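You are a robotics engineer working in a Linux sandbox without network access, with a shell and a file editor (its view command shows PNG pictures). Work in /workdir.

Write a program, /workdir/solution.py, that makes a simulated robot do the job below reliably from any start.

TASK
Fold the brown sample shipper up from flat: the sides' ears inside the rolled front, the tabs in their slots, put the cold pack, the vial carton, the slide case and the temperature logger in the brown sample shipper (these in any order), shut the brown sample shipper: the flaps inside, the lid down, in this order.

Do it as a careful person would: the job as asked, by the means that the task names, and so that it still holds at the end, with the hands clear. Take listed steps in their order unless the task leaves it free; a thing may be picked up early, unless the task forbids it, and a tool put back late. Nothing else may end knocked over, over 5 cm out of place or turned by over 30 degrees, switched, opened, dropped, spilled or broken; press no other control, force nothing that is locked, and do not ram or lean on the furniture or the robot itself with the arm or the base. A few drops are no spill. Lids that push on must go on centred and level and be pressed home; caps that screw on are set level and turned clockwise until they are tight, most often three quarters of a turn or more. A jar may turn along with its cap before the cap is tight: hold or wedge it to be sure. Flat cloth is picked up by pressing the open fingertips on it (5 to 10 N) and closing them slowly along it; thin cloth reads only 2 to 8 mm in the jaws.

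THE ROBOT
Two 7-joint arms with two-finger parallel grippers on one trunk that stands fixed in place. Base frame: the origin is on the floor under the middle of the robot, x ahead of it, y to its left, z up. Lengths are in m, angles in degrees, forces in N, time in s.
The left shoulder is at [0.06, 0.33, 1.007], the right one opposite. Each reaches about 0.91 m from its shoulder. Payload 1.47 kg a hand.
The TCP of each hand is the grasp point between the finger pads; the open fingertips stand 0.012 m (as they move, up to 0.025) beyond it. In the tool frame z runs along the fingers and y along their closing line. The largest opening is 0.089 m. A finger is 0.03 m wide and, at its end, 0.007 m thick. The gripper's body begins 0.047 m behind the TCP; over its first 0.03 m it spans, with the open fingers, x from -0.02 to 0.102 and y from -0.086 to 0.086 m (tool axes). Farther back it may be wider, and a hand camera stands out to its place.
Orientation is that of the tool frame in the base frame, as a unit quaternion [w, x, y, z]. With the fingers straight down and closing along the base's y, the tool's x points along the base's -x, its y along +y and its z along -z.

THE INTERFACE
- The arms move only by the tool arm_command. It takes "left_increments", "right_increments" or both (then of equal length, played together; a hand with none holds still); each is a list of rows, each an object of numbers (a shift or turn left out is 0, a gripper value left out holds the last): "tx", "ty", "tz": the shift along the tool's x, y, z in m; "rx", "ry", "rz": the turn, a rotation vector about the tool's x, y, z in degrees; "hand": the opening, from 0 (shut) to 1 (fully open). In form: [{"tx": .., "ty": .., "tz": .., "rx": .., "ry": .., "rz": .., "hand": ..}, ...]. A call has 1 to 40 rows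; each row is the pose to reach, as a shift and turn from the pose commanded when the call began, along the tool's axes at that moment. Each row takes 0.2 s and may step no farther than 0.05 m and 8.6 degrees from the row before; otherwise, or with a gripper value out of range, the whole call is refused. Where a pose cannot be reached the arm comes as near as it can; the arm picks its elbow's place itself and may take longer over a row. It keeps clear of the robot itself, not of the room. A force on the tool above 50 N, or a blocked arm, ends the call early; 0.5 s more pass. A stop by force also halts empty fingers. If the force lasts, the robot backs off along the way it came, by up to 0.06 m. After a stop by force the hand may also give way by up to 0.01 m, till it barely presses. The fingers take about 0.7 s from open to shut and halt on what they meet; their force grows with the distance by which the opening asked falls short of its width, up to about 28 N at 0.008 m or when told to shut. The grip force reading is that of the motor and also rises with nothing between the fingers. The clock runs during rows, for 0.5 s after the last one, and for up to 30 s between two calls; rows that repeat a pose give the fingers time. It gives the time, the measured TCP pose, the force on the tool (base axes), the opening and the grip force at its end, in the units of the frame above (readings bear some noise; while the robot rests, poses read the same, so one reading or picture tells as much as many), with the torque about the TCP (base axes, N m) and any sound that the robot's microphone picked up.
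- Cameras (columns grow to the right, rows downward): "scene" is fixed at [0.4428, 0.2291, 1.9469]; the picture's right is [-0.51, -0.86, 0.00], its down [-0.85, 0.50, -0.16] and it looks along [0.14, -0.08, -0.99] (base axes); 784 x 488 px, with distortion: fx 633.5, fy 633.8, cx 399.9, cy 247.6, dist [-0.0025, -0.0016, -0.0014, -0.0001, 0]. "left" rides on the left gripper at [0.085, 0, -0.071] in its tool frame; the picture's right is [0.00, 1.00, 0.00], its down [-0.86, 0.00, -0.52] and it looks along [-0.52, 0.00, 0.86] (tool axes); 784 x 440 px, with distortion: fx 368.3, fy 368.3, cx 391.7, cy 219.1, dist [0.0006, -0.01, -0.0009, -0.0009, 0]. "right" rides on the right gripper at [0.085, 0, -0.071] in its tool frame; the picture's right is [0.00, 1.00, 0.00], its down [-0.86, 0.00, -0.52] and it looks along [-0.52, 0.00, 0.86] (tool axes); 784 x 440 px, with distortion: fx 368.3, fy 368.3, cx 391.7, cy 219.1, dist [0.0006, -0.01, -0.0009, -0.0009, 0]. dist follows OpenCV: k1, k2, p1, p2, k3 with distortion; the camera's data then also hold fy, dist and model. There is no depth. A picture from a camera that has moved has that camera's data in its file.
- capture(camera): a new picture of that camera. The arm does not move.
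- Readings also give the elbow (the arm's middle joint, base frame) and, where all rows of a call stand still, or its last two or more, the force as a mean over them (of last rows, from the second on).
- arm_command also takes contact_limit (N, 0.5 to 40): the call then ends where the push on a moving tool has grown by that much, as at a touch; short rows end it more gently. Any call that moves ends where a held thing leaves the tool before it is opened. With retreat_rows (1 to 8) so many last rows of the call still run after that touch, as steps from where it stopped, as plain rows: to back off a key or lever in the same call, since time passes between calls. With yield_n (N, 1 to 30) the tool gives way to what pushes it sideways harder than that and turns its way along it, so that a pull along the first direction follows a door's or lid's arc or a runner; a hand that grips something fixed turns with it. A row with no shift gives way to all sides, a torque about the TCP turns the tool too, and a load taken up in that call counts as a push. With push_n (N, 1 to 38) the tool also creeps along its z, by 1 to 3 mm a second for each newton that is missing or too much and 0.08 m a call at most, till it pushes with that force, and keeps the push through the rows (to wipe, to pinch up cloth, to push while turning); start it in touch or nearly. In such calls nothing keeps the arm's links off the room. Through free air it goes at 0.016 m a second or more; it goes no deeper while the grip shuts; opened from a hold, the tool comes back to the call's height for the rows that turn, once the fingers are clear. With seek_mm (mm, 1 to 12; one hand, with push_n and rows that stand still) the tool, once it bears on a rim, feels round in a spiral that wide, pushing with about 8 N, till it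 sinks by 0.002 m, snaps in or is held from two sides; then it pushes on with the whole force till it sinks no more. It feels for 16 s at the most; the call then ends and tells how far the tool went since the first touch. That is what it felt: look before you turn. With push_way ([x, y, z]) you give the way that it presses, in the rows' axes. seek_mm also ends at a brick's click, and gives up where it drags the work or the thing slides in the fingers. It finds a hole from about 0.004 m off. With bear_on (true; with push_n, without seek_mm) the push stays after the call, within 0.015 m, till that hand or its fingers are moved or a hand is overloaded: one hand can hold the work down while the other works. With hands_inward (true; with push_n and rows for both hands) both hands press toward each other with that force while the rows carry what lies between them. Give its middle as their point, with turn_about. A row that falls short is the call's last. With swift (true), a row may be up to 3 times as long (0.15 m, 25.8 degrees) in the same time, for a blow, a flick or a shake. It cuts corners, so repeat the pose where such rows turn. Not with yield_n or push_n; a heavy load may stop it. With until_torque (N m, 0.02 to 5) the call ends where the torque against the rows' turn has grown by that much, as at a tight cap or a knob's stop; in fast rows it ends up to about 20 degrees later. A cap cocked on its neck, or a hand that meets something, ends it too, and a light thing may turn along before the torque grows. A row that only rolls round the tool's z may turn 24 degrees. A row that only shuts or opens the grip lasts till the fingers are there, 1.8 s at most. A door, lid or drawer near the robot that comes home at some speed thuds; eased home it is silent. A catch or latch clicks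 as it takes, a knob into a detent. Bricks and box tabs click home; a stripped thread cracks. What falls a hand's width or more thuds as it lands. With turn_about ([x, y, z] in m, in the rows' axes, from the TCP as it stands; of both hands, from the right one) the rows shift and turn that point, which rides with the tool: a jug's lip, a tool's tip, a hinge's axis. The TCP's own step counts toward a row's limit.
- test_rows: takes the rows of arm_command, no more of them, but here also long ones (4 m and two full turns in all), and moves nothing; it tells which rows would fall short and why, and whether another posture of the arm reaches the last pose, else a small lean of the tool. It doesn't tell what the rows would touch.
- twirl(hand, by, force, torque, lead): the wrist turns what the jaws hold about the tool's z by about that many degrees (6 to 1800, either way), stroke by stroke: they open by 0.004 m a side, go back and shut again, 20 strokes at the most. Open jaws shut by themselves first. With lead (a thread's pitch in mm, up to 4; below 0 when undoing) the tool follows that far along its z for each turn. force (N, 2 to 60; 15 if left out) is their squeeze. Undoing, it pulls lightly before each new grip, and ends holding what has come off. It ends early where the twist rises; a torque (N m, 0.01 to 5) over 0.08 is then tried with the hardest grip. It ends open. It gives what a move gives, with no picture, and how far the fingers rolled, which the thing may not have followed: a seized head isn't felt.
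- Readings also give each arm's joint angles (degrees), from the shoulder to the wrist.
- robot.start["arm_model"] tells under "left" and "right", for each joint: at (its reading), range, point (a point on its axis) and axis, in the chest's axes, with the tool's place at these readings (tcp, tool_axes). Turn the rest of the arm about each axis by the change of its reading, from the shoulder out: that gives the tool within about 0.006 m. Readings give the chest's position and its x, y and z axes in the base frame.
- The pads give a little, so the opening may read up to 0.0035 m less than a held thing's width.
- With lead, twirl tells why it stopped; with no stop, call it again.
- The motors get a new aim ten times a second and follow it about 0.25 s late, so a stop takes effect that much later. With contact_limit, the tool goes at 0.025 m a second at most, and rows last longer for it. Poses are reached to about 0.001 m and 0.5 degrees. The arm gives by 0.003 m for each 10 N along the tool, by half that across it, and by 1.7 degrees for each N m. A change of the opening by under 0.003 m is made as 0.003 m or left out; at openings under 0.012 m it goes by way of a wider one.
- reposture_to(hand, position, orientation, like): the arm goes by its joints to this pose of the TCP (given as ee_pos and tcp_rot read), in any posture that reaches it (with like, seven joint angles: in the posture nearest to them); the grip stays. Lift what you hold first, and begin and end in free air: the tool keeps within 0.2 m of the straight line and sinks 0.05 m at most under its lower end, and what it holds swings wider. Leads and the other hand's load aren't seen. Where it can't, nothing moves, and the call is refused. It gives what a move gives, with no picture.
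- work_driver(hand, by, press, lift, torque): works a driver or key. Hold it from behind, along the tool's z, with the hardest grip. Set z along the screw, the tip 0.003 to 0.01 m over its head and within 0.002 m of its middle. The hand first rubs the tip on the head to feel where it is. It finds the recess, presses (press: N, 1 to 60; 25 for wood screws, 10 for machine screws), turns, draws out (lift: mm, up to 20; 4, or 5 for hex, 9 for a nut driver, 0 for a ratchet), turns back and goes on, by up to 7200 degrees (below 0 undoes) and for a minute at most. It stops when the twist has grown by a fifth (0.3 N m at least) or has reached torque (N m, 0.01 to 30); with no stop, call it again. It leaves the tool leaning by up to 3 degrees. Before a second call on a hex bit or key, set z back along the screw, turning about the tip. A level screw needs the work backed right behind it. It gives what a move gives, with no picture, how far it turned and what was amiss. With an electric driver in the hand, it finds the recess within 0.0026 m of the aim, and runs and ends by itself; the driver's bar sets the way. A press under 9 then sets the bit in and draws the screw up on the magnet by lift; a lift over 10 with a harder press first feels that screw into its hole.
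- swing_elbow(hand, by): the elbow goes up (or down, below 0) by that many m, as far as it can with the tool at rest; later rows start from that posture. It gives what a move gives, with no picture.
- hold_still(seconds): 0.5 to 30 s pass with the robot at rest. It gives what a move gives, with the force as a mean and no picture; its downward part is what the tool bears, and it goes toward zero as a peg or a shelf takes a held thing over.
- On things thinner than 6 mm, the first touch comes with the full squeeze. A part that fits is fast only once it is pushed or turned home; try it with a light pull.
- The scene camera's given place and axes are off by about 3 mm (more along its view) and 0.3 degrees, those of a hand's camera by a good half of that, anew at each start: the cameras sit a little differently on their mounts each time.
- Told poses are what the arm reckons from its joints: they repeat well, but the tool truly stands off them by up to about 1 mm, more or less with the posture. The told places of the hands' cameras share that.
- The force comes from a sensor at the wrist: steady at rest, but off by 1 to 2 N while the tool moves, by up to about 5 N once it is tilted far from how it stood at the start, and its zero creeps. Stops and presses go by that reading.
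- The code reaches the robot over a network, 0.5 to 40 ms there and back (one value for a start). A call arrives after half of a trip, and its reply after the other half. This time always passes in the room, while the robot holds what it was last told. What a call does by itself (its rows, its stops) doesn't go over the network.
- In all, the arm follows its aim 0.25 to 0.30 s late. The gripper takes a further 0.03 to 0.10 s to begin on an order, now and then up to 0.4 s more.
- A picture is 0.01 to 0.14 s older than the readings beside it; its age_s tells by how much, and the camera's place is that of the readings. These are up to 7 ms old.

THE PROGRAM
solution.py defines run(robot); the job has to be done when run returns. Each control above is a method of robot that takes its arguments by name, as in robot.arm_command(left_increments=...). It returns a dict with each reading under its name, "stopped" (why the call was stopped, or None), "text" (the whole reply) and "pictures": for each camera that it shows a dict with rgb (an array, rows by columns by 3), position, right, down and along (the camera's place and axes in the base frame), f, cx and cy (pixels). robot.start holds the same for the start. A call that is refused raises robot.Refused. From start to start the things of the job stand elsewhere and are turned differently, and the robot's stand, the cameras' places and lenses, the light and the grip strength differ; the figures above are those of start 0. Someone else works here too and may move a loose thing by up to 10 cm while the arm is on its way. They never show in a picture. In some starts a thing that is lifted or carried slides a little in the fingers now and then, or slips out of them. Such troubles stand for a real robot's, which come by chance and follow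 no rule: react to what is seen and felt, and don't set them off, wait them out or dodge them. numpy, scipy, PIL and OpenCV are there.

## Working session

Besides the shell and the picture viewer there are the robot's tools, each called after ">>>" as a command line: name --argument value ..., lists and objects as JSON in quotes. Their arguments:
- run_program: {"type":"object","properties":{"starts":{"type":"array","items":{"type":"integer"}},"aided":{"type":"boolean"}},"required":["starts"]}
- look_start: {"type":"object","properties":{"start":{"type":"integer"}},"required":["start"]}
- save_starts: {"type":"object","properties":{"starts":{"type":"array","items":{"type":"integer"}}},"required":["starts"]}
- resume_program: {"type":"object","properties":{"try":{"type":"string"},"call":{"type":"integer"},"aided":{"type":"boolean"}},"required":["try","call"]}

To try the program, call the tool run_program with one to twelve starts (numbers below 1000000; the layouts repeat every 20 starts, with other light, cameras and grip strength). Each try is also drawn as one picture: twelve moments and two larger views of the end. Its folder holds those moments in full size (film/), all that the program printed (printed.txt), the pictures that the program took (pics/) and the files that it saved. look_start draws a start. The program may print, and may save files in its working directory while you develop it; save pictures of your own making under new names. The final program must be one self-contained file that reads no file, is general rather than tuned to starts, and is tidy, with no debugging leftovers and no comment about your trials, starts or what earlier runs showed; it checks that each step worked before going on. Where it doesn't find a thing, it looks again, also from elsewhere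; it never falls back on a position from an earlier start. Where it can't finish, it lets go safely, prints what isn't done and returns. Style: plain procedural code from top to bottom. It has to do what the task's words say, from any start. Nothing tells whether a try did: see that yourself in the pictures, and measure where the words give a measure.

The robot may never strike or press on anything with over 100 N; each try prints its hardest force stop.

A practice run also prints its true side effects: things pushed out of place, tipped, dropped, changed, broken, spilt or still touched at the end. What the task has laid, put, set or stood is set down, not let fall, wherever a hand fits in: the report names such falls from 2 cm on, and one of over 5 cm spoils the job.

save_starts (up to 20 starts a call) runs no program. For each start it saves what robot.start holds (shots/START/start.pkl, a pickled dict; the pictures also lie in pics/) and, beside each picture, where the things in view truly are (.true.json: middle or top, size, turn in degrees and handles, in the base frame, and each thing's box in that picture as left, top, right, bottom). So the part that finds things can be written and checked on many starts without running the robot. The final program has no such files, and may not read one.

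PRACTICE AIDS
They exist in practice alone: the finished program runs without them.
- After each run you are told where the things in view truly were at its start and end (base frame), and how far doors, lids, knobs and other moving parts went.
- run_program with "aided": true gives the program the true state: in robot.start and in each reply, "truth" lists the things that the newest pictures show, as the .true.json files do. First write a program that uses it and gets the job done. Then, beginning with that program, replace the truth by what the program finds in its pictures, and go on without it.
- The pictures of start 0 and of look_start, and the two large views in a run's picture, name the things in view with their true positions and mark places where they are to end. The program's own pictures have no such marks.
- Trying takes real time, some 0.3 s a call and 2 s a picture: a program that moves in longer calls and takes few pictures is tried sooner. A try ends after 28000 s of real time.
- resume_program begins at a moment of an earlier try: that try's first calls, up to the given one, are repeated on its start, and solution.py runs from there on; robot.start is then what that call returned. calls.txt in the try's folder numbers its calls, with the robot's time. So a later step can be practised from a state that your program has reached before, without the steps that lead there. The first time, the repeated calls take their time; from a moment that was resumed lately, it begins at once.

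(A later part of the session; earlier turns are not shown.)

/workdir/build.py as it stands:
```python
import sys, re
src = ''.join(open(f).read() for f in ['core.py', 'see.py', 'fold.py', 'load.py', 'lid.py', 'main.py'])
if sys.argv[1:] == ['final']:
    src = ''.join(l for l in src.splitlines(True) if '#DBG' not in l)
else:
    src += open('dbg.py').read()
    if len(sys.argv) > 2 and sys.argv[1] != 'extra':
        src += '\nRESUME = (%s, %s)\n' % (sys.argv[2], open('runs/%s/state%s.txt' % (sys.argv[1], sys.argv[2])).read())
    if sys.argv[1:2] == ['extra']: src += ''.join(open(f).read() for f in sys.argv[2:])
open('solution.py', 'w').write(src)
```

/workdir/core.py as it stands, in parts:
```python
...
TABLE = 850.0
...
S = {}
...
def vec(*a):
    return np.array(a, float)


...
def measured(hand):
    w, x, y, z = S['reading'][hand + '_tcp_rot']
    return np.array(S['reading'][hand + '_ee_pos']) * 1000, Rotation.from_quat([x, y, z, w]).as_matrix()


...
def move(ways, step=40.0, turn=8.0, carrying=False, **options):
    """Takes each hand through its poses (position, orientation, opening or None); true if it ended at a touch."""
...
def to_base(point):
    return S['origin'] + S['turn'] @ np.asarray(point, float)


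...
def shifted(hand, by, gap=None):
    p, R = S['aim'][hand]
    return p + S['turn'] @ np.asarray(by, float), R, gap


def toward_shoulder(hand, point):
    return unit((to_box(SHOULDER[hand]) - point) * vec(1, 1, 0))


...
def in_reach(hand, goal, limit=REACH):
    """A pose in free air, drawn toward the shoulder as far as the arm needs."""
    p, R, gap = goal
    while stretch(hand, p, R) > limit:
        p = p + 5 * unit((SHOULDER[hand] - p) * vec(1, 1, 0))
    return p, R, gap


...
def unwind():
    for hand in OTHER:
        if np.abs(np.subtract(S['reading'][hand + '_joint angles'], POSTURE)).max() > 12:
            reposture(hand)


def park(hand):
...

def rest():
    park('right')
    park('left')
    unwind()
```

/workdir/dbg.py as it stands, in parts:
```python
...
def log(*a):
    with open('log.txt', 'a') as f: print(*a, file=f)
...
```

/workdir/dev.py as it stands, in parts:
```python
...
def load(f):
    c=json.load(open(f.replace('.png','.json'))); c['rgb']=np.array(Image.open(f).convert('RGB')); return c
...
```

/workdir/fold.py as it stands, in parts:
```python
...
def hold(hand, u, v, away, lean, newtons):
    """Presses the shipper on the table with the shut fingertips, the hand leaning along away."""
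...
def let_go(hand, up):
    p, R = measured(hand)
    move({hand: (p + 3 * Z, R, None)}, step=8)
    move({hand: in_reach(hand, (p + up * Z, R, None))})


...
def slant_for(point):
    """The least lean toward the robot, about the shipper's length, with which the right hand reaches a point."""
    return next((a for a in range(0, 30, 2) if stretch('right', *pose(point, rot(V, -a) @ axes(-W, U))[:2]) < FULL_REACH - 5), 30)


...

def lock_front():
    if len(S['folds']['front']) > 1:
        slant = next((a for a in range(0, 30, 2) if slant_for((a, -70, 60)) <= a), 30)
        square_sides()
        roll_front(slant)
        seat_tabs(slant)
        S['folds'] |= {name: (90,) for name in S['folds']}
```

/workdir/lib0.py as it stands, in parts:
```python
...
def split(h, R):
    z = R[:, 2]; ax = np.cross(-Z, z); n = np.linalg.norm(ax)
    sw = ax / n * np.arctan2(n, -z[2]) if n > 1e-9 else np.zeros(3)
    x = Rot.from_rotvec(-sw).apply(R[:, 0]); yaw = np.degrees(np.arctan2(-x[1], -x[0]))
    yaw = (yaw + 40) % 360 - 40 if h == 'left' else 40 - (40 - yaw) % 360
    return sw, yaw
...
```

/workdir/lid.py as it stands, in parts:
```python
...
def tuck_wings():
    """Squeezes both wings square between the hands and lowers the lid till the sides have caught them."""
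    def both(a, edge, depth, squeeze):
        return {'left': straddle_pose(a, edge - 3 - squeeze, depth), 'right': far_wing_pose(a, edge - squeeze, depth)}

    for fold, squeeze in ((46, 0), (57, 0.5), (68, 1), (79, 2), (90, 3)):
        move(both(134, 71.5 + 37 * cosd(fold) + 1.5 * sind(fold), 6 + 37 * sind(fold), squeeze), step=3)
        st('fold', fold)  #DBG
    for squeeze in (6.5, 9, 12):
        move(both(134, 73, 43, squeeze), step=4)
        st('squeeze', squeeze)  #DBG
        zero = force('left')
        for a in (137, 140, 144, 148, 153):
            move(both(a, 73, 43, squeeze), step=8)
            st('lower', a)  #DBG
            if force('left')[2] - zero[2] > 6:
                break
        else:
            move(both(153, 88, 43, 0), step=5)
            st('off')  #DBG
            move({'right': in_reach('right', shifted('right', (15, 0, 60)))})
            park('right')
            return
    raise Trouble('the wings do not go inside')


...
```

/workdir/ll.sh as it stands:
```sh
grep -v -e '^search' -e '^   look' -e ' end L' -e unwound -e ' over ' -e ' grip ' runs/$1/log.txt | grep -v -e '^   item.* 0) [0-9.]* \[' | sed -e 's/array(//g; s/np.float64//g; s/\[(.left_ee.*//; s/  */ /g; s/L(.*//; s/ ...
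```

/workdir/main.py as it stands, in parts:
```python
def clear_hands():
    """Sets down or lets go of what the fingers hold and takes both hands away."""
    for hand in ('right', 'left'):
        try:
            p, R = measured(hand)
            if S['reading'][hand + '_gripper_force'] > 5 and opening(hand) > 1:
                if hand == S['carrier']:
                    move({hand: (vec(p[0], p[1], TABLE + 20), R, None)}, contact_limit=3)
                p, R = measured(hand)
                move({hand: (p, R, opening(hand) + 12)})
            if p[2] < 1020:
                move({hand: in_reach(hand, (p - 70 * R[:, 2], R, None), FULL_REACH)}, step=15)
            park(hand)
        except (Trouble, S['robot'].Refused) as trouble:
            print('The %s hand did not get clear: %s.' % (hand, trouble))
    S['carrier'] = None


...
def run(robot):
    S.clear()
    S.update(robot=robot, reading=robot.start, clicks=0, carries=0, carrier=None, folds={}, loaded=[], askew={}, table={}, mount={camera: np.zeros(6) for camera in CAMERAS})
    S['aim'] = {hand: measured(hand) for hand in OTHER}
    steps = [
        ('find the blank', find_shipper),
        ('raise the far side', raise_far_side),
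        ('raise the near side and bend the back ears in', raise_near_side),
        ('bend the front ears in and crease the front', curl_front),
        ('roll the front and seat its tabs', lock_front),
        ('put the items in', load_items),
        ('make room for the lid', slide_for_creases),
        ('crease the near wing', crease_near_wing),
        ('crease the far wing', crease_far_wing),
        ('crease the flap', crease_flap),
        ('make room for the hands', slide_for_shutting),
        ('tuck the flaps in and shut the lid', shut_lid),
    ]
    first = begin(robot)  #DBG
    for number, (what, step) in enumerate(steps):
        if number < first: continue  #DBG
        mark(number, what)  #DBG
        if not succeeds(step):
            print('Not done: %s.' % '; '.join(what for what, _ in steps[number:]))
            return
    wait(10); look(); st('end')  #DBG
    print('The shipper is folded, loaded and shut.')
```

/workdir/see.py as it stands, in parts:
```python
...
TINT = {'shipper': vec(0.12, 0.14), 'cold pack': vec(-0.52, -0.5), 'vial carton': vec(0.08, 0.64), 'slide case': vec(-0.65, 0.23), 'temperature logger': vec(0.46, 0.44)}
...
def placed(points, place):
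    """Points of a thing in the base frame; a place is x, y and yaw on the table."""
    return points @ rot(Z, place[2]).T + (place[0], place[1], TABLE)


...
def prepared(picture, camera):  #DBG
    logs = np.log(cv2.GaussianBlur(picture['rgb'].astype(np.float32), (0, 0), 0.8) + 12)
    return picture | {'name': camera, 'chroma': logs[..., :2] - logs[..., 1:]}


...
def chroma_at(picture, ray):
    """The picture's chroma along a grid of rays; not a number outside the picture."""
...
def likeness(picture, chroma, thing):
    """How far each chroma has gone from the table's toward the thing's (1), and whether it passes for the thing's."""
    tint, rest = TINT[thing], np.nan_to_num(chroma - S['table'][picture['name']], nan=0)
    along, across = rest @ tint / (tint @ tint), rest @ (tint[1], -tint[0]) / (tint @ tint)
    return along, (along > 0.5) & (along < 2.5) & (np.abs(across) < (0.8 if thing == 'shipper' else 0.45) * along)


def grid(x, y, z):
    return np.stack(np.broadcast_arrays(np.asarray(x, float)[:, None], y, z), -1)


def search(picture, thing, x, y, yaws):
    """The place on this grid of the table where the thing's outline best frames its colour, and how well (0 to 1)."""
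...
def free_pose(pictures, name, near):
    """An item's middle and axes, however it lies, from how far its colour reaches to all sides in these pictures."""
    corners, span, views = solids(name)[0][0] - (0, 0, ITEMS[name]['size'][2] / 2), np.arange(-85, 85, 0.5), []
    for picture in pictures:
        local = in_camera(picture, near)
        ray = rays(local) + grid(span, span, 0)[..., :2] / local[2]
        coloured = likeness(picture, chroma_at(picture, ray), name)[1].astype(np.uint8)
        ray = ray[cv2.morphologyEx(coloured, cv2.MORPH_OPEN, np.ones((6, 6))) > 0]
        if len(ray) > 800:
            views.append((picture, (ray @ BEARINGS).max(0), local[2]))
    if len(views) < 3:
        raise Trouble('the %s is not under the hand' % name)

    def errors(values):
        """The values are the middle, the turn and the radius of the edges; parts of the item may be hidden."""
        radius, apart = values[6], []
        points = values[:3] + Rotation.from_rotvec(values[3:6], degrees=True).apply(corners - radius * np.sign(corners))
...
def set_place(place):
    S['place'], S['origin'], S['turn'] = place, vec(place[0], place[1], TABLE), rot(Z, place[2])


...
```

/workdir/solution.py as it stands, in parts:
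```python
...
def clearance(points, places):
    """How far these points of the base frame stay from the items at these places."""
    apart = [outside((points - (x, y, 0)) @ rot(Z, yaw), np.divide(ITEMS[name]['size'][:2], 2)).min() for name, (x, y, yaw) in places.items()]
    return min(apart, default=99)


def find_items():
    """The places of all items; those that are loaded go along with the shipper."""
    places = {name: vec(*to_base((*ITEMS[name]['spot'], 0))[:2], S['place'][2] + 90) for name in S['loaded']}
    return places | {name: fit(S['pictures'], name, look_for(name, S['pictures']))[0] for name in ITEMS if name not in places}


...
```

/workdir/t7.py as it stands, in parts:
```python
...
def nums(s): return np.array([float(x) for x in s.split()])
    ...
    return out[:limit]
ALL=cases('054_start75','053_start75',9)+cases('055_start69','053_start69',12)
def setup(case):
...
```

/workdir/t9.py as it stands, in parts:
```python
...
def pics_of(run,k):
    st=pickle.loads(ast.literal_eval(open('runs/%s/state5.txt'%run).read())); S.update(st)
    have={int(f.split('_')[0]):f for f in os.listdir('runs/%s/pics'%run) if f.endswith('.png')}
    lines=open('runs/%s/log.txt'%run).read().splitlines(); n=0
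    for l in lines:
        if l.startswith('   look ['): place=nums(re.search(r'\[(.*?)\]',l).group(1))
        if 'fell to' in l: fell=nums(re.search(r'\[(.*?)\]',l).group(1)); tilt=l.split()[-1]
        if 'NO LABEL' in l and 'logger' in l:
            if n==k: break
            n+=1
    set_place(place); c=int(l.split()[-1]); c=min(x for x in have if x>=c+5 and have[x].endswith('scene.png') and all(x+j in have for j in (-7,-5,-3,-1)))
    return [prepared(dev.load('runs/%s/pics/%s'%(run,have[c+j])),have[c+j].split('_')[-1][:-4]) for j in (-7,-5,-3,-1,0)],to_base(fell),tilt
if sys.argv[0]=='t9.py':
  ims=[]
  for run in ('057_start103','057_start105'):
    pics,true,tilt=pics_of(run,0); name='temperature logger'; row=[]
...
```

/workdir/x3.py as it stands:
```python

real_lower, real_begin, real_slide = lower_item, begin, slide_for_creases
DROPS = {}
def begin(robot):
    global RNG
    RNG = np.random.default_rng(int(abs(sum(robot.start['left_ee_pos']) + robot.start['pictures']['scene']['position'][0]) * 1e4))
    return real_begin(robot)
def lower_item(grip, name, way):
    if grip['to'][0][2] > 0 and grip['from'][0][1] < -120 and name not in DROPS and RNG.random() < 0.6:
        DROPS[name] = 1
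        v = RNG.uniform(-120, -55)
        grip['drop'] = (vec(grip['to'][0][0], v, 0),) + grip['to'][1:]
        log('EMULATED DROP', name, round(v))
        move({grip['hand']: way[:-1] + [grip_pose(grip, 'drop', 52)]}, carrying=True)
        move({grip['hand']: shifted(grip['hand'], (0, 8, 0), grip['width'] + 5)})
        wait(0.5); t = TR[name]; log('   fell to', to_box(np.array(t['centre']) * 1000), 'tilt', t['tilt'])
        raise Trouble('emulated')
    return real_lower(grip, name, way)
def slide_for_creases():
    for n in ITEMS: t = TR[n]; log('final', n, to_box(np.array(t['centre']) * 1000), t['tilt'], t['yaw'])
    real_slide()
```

View /workdir/v/sv.png

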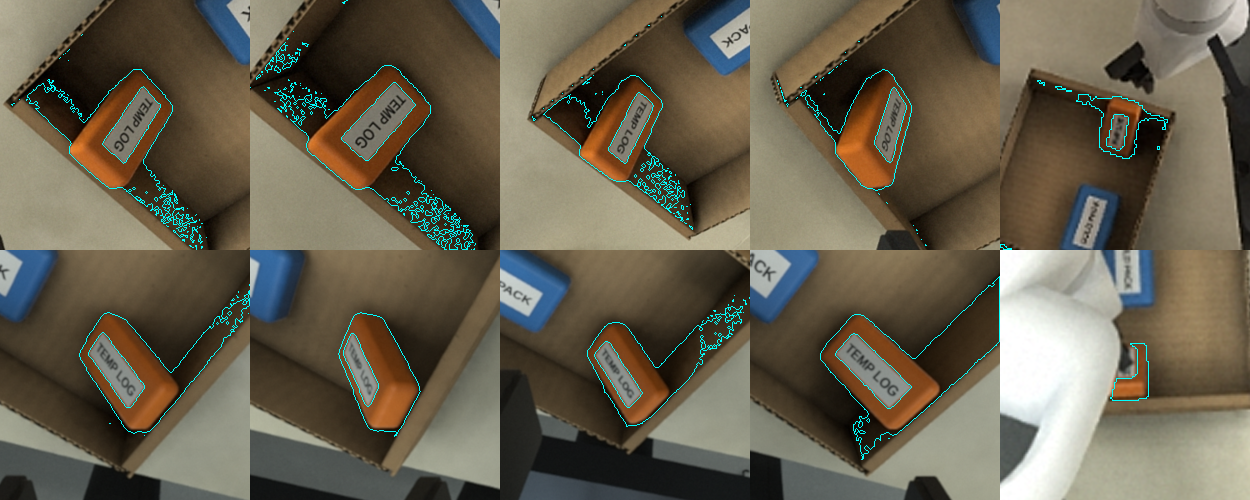

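```bash
cd /workdir && python3 - <<'E'
s=open('see.py').read()
s=s.replace("""        coloured = likeness(picture, chroma_at(picture, ray), name)[1].astype(np.uint8)
        ray = ray[cv2.morphologyEx(coloured, cv2.MORPH_OPEN, np.ones((6, 6))) > 0]
""","""        along, alike = likeness(picture, chroma_at(picture, ray), name)
        ray = ray[cv2.morphologyEx((alike & (along > THR)).astype(np.uint8), cv2.MORPH_OPEN, np.ones((6, 6))) > 0]
""")
open('see.py','w').write(s)
E
cat > t10.py <<'E'
exec(open('t9.py').read())
def cases2(run,src):
    st=pickle.loads(ast.literal_eval(open('runs/%s/state5.txt'%src).read()))
    have={int(f.split('_')[0]):f for f in os.listdir('runs/%s/pics'%run) if f.endswith('.png')}
    ends=[x for x in sorted(have) if have[x].endswith('scene.png') and all(x+j in have and not have[x+j].endswith('scene.png') for j in (-7,-5,-3,-1,-9))]
    out=[]; k=0
    for l in open('runs/%s/log.txt'%run).read().splitlines():
        if l.startswith('   look ['): place=nums(re.search(r'\[(.*?)\]',l).group(1))
        if 'NO LABEL' in l and k<len(ends):
            m=re.match(r'   item (.*?) \[(.*?)\] err \(array\(\[(.*?)\]\), ([\d.]+), (\d+)\)',l); set_place(place)
            true=to_base((*nums(m.group(2)),0))-vec(*nums(m.group(3).replace(',',' '))[:2],0); true[2]=float(m.group(4))*1000
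            out.append((st,place,m.group(1),true,int(m.group(5)),['runs/%s/pics/%s'%(run,have[ends[k]+j]) for j in (-7,-5,-3,-1,0)])); k+=1
    return out
def setup(case):
    st,place,name,true,tilt,fs=case
    S.update(st); set_place(place)
    return [prepared(dev.load(f),f.split('_')[-1][:-4]) for f in fs]
ALL=cases2('054_start75','053_start75')[0:8:2]+cases2('055_start69','053_start69')[0:10:3]+cases2('056_start69','053_start69')[2:]+cases2('057_start103','057_start103')[:3]+cases2('057_start105','057_start105')[1:5]+cases2('057_start101','057_start101')+cases2('057_start104','057_start104')
for case in ALL:
    pics=setup(case); name,true,tilt=case[2:5]; out='%-6s %3d z%2.0f'%(name[:6],tilt,true[2]-TABLE)
    for THR in map(float,sys.argv[1:]):
        try: mid,fr=free_pose(pics,name,vec(true[0]+8,true[1]-8,TABLE+20)); out+=' | %2.0f e%4.1f z%4.1f c%3d r%4.1f'%(np.degrees(np.arccos(abs(fr[2,2]))),np.linalg.norm((mid-true)[:2]),(mid-true)[2],min(S['costs'][0]),S['costs'][2])
        except Trouble as t: out+=' | fail %d'%min(S['costs'][0])+' '*16
    print(out)
E
python3 t10.py 0.5 0.7 0.8 0.9
```

```text
cold p  26 z44 | 26 e 2.7 z-0.6 c 28 r 6.1 | 26 e 3.1 z-0.1 c 45 r 7.1 | 27 e 3.0 z-0.6 c 55 r 7.1 | 28 e 2.5 z-1.2 c 76 r 7.0
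cold p  23 z42 | 24 e 1.9 z 1.6 c 33 r 6.4 | 24 e 2.1 z 0.8 c 43 r 6.5 | 24 e 2.2 z 0.5 c 49 r 6.7 | 24 e 2.3 z-0.1 c 58 r 7.0
cold p 180 z 8 |  1 e 1.9 z 0.9 c 48 r 7.0 |  1 e 2.1 z 0.9 c 66 r 7.6 |  1 e 2.2 z 0.9 c 21 r 7.7 |  3 e 2.4 z 1.8 c 30 r 8.3
cold p  60 z37 | 63 e 0.7 z 0.7 c 29 r 6.2 | 63 e 0.3 z 1.0 c 52 r 7.0 | 63 e 0.2 z 1.2 c 63 r 7.5 | 63 e 0.3 z 1.1 c 76 r 8.1
cold p  90 z37 | 89 e 3.6 z 0.7 c 66 r 6.0 | 89 e 3.9 z 0.7 c 80 r 6.6 | 88 e 4.1 z 0.8 c101 r 6.9 | 88 e 4.0 z 0.8 c127 r 7.2
cold p  90 z37 | 89 e 2.5 z 1.1 c 33 r 6.5 | 90 e 3.1 z 0.8 c 53 r 7.0 | 85 e 5.1 z 0.4 c 83 r 6.6 | 83 e 6.1 z 0.3 c139 r 6.6
cold p  90 z37 | 84 e 4.3 z 0.9 c 68 r 6.4 | 67 e13.0 z 1.8 c 78 r 6.3 | 58 e18.2 z 2.8 c 97 r 5.5 | 48 e24.8 z 4.8 c112 r 6.1
cold p 180 z 8 |  3 e 2.7 z 2.0 c 60 r 7.1 |  4 e 2.7 z 2.6 c 70 r 7.9 |  5 e 2.8 z 3.0 c 81 r 8.2 |  6 e 3.1 z 3.3 c119 r 8.5
vial c  48 z30 | 58 e 1.2 z 7.0 c127 r-2.9 | 52 e 3.3 z 1.2 c 20 r 0.7 | 52 e 3.5 z 1.4 c 34 r 1.8 | 50 e 4.1 z 0.8 c 56 r 3.5
vial c  48 z30 | 45 e 1.9 z 3.3 c 84 r-0.5 | 49 e 3.3 z 1.3 c 37 r 1.0 | 51 e 3.7 z 0.7 c 34 r 1.8 | 48 e 4.4 z-0.2 c  7 r 3.2
vial c  48 z30 | 54 e 2.0 z 2.7 c 79 r-1.7 | 52 e 3.6 z 1.7 c 18 r 0.9 | 53 e 3.7 z 1.5 c 20 r 1.8 | 50 e 3.8 z 0.4 c  6 r 3.0
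temper  54 z32 | fail 1055                 | 60 e 1.1 z-0.7 c 94 r 1.9 | 56 e 2.2 z-0.9 c 47 r 4.1 | 56 e 2.3 z-0.6 c 42 r 4.7
temper  54 z32 | fail 908                 | 57 e 1.4 z-2.0 c 96 r 2.5 | 56 e 2.4 z-1.1 c 49 r 4.1 | 56 e 2.6 z-0.9 c 44 r 4.8
temper  54 z32 | fail 1205                 | 58 e 2.3 z-1.5 c 80 r 2.6 | 57 e 2.7 z-2.1 c 54 r 3.8 | 56 e 2.8 z-1.7 c 46 r 4.7
cold p  37 z33 | 39 e 1.4 z-0.0 c 20 r 6.2 | 40 e 1.4 z-0.2 c 31 r 7.2 | 42 e 1.4 z-0.5 c 42 r 7.6 | 44 e 1.4 z-0.9 c 60 r 8.2
temper  45 z30 | fail 931                 | 47 e 1.0 z 1.0 c 23 r 3.1 | 47 e 0.8 z 0.6 c 28 r 3.7 | 46 e 0.8 z-0.6 c 36 r 4.7
temper  45 z30 | fail 885                 | 47 e 1.1 z 0.8 c 42 r 3.0 | 47 e 1.0 z 0.6 c 46 r 3.7 | 46 e 0.9 z 0.3 c 51 r 4.6
temper  45 z30 | fail 829                 | 46 e 1.2 z 0.5 c 30 r 3.4 | 47 e 1.1 z 0.5 c 33 r 4.1 | 47 e 1.3 z-0.4 c 44 r 4.6
vial c  90 z26 | 90 e 2.2 z 0.9 c 90 r 0.8 | 90 e 2.3 z 0.1 c 19 r 2.3 | 90 e 2.2 z 0.1 c 24 r 2.7 | 90 e 2.2 z-0.1 c 33 r 3.5
vial c  90 z26 | 61 e 6.4 z 5.3 c 97 r 4.6 | 60 e 7.2 z 4.8 c 90 r 5.1 | 60 e 7.2 z 5.0 c 89 r 5.6 | 60 e 7.5 z 4.8 c 90 r 6.0
vial c 180 z11 |  2 e 1.0 z 0.8 c 11 r 2.7 |  3 e 1.1 z 0.7 c 22 r 3.7 |  2 e 1.2 z 0.5 c 30 r 3.9 |  2 e 1.3 z 0.3 c 37 r 4.5
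vial c 180 z14 |  1 e 2.2 z-0.0 c 21 r 0.8 |  1 e 1.8 z 0.9 c 13 r 2.6 |  2 e 1.8 z 1.3 c 16 r 3.6 |  1 e 2.0 z 1.1 c 21 r 4.4
cold p  27 z43 | 27 e 0.9 z-0.9 c 68 r 5.6 | 27 e 1.1 z-1.0 c 11 r 6.0 | 27 e 1.1 z-1.1 c 15 r 6.3 | 28 e 1.2 z-1.2 c 19 r 6.6
cold p  27 z43 | 26 e 1.2 z 1.5 c 15 r 7.0 | 27 e 1.5 z 1.9 c 26 r 8.2 | 28 e 1.5 z 1.7 c 37 r 8.5 | 26 e 1.3 z 1.7 c 55 r 8.5
slide   48 z39 | 49 e 2.1 z 0.1 c 22 r 2.9 | 50 e 1.9 z-1.4 c 28 r 3.2 | 50 e 2.0 z-2.8 c 42 r 2.9 | 50 e 2.1 z-3.0 c 58 r 3.4
slide   48 z39 | 49 e 3.1 z 2.4 c 40 r 4.1 | 49 e 3.3 z 1.7 c 51 r 4.7 | 49 e 3.6 z 1.7 c 61 r 5.2 | 57 e 5.3 z 3.7 c 86 r 4.5
slide   48 z39 | fail 86                 | fail 86                 | fail 86                 | fail 86                
cold p 180 z 8 | fail 86                 | fail 86                 | fail 86                 | fail 86                
```

```bash
cd /workdir && python3 - <<'E'
s=open('see.py').read()
s=s.replace("(alike & (along > THR))","(alike & (along > least))")
s=s.replace("""np.arange(-85, 85, 0.5), []
    for picture in pictures:
""","""np.arange(-85, 85, 0.5), []
    least = 0.8 if TINT[name] @ TINT['shipper'] > 0 else 0.5
    for picture in pictures:
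""")
open('see.py','w').write(s)

s=open('core.py').read()
s=s.replace("""def rest():
    park('right')
    park('left')
    unwind()
""","""def leaving_order():
    \"\"\"The right hand goes first, unless the left one has come over into its way.\"\"\"
    return ('left', 'right') if S['aim']['left'][0][1] < -80 < -S['aim']['right'][0][0] + 320 + 0 else ('right', 'left')


def rest():
    for hand in leaving_order():
        park(hand)
    unwind()
""".replace(" < -S['aim']['right'][0][0] + 320 + 0",""))
s=s.replace("""    for hand in ('right', 'left'):
        try:
            p, R = measured(hand)""","""    for hand in leaving_order():
        try:
            p, R = measured(hand)""")
open('core.py','w').write(s)

s=open('lid.py').read()
s=s.replace("""            move({'right': in_reach('right', shifted('right', (15, 0, 60)))})
            park('right')
""","""            move({'right': in_reach('right', shifted('right', (25, 0, 60)))})
""")
open('lid.py','w').write(s)

s=open('fold.py').read()
s=s.replace("""def lock_front():
    if len(S['folds']['front']) > 1:
        slant = next((a for a in range(0, 30, 2) if slant_for((a, -70, 60)) <= a), 30)
""","""def front_slant(shift=np.zeros(3)):
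    return next((a for a in range(0, 30, 2) if slant_for(shift + (a, -70, 60)) <= a), 30)


def draw_nearer():
    \"\"\"Drags the shipper toward the right shoulder, so that the right hand need not lean into the left one's way.\"\"\"
    if front_slant() > 10:
        way, places, far = toward_shoulder('right', vec(0, -70, 0)), find_items(), 0
        front = grid((-60, -20, 20, 60), (-160, -195), 0)
        while far < 100 and front_slant(far * way) > 6 and clearance(placed(front + (far + 5) * way, S['place']), places) > 0:
            far += 5
        hold('left', 0, 35, V, 30, 10)
        move({'left': shifted('left', far * way)}, step=4)
        set_place(S['place'] + S['turn'] @ way * far)
        st('drawn', far)  #DBG
        let_go('left', 110)


def lock_front():
    if len(S['folds']['front']) > 1:
        slant = front_slant()
""")
open('fold.py','w').write(s)
s=open('main.py').read()
s=s.replace("""        ('roll the front and seat""","""        ('bring the front within reach', draw_nearer),
        ('roll the front and seat""")
open('main.py','w').write(s)
E
grep -n -A3 "def leaving_order" core.py; python3 build.py extra x3.py; python3 - <<'E'
import re
src=open('/workdir/solution.py').read()
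exec(src)
for k,p in enumerate([(583,273,0),(572,222,-2),(608,73,18),(552,96,-19),(552,216,2),(475,199,-21),(465,198,0)]):
    set_place(vec(*p)); way=toward_shoulder('right', vec(0,-70,0))
    print(p,[front_slant(f*way) for f in range(0,70,10)])
E
```

```text
249:def leaving_order():
250-    """The right hand goes first, unless the left one has come over into its way."""
251-    return ('left', 'right') if S['aim']['left'][0][1] < -80 else ('right', 'left')
252-
(583, 273, 0) [24, 20, 16, 12, 8, 6, 2]
(572, 222, -2) [6, 4, 0, 0, 0, 0, 0]
(608, 73, 18) [0, 0, 0, 0, 0, 0, 0]
(552, 96, -19) [0, 0, 0, 0, 0, 0, 0]
(552, 216, 2) [2, 0, 0, 0, 0, 0, 0]
(475, 199, -21) [0, 0, 0, 0, 0, 0, 0]
(465, 198, 0) [0, 0, 0, 0, 0, 0, 0]
```

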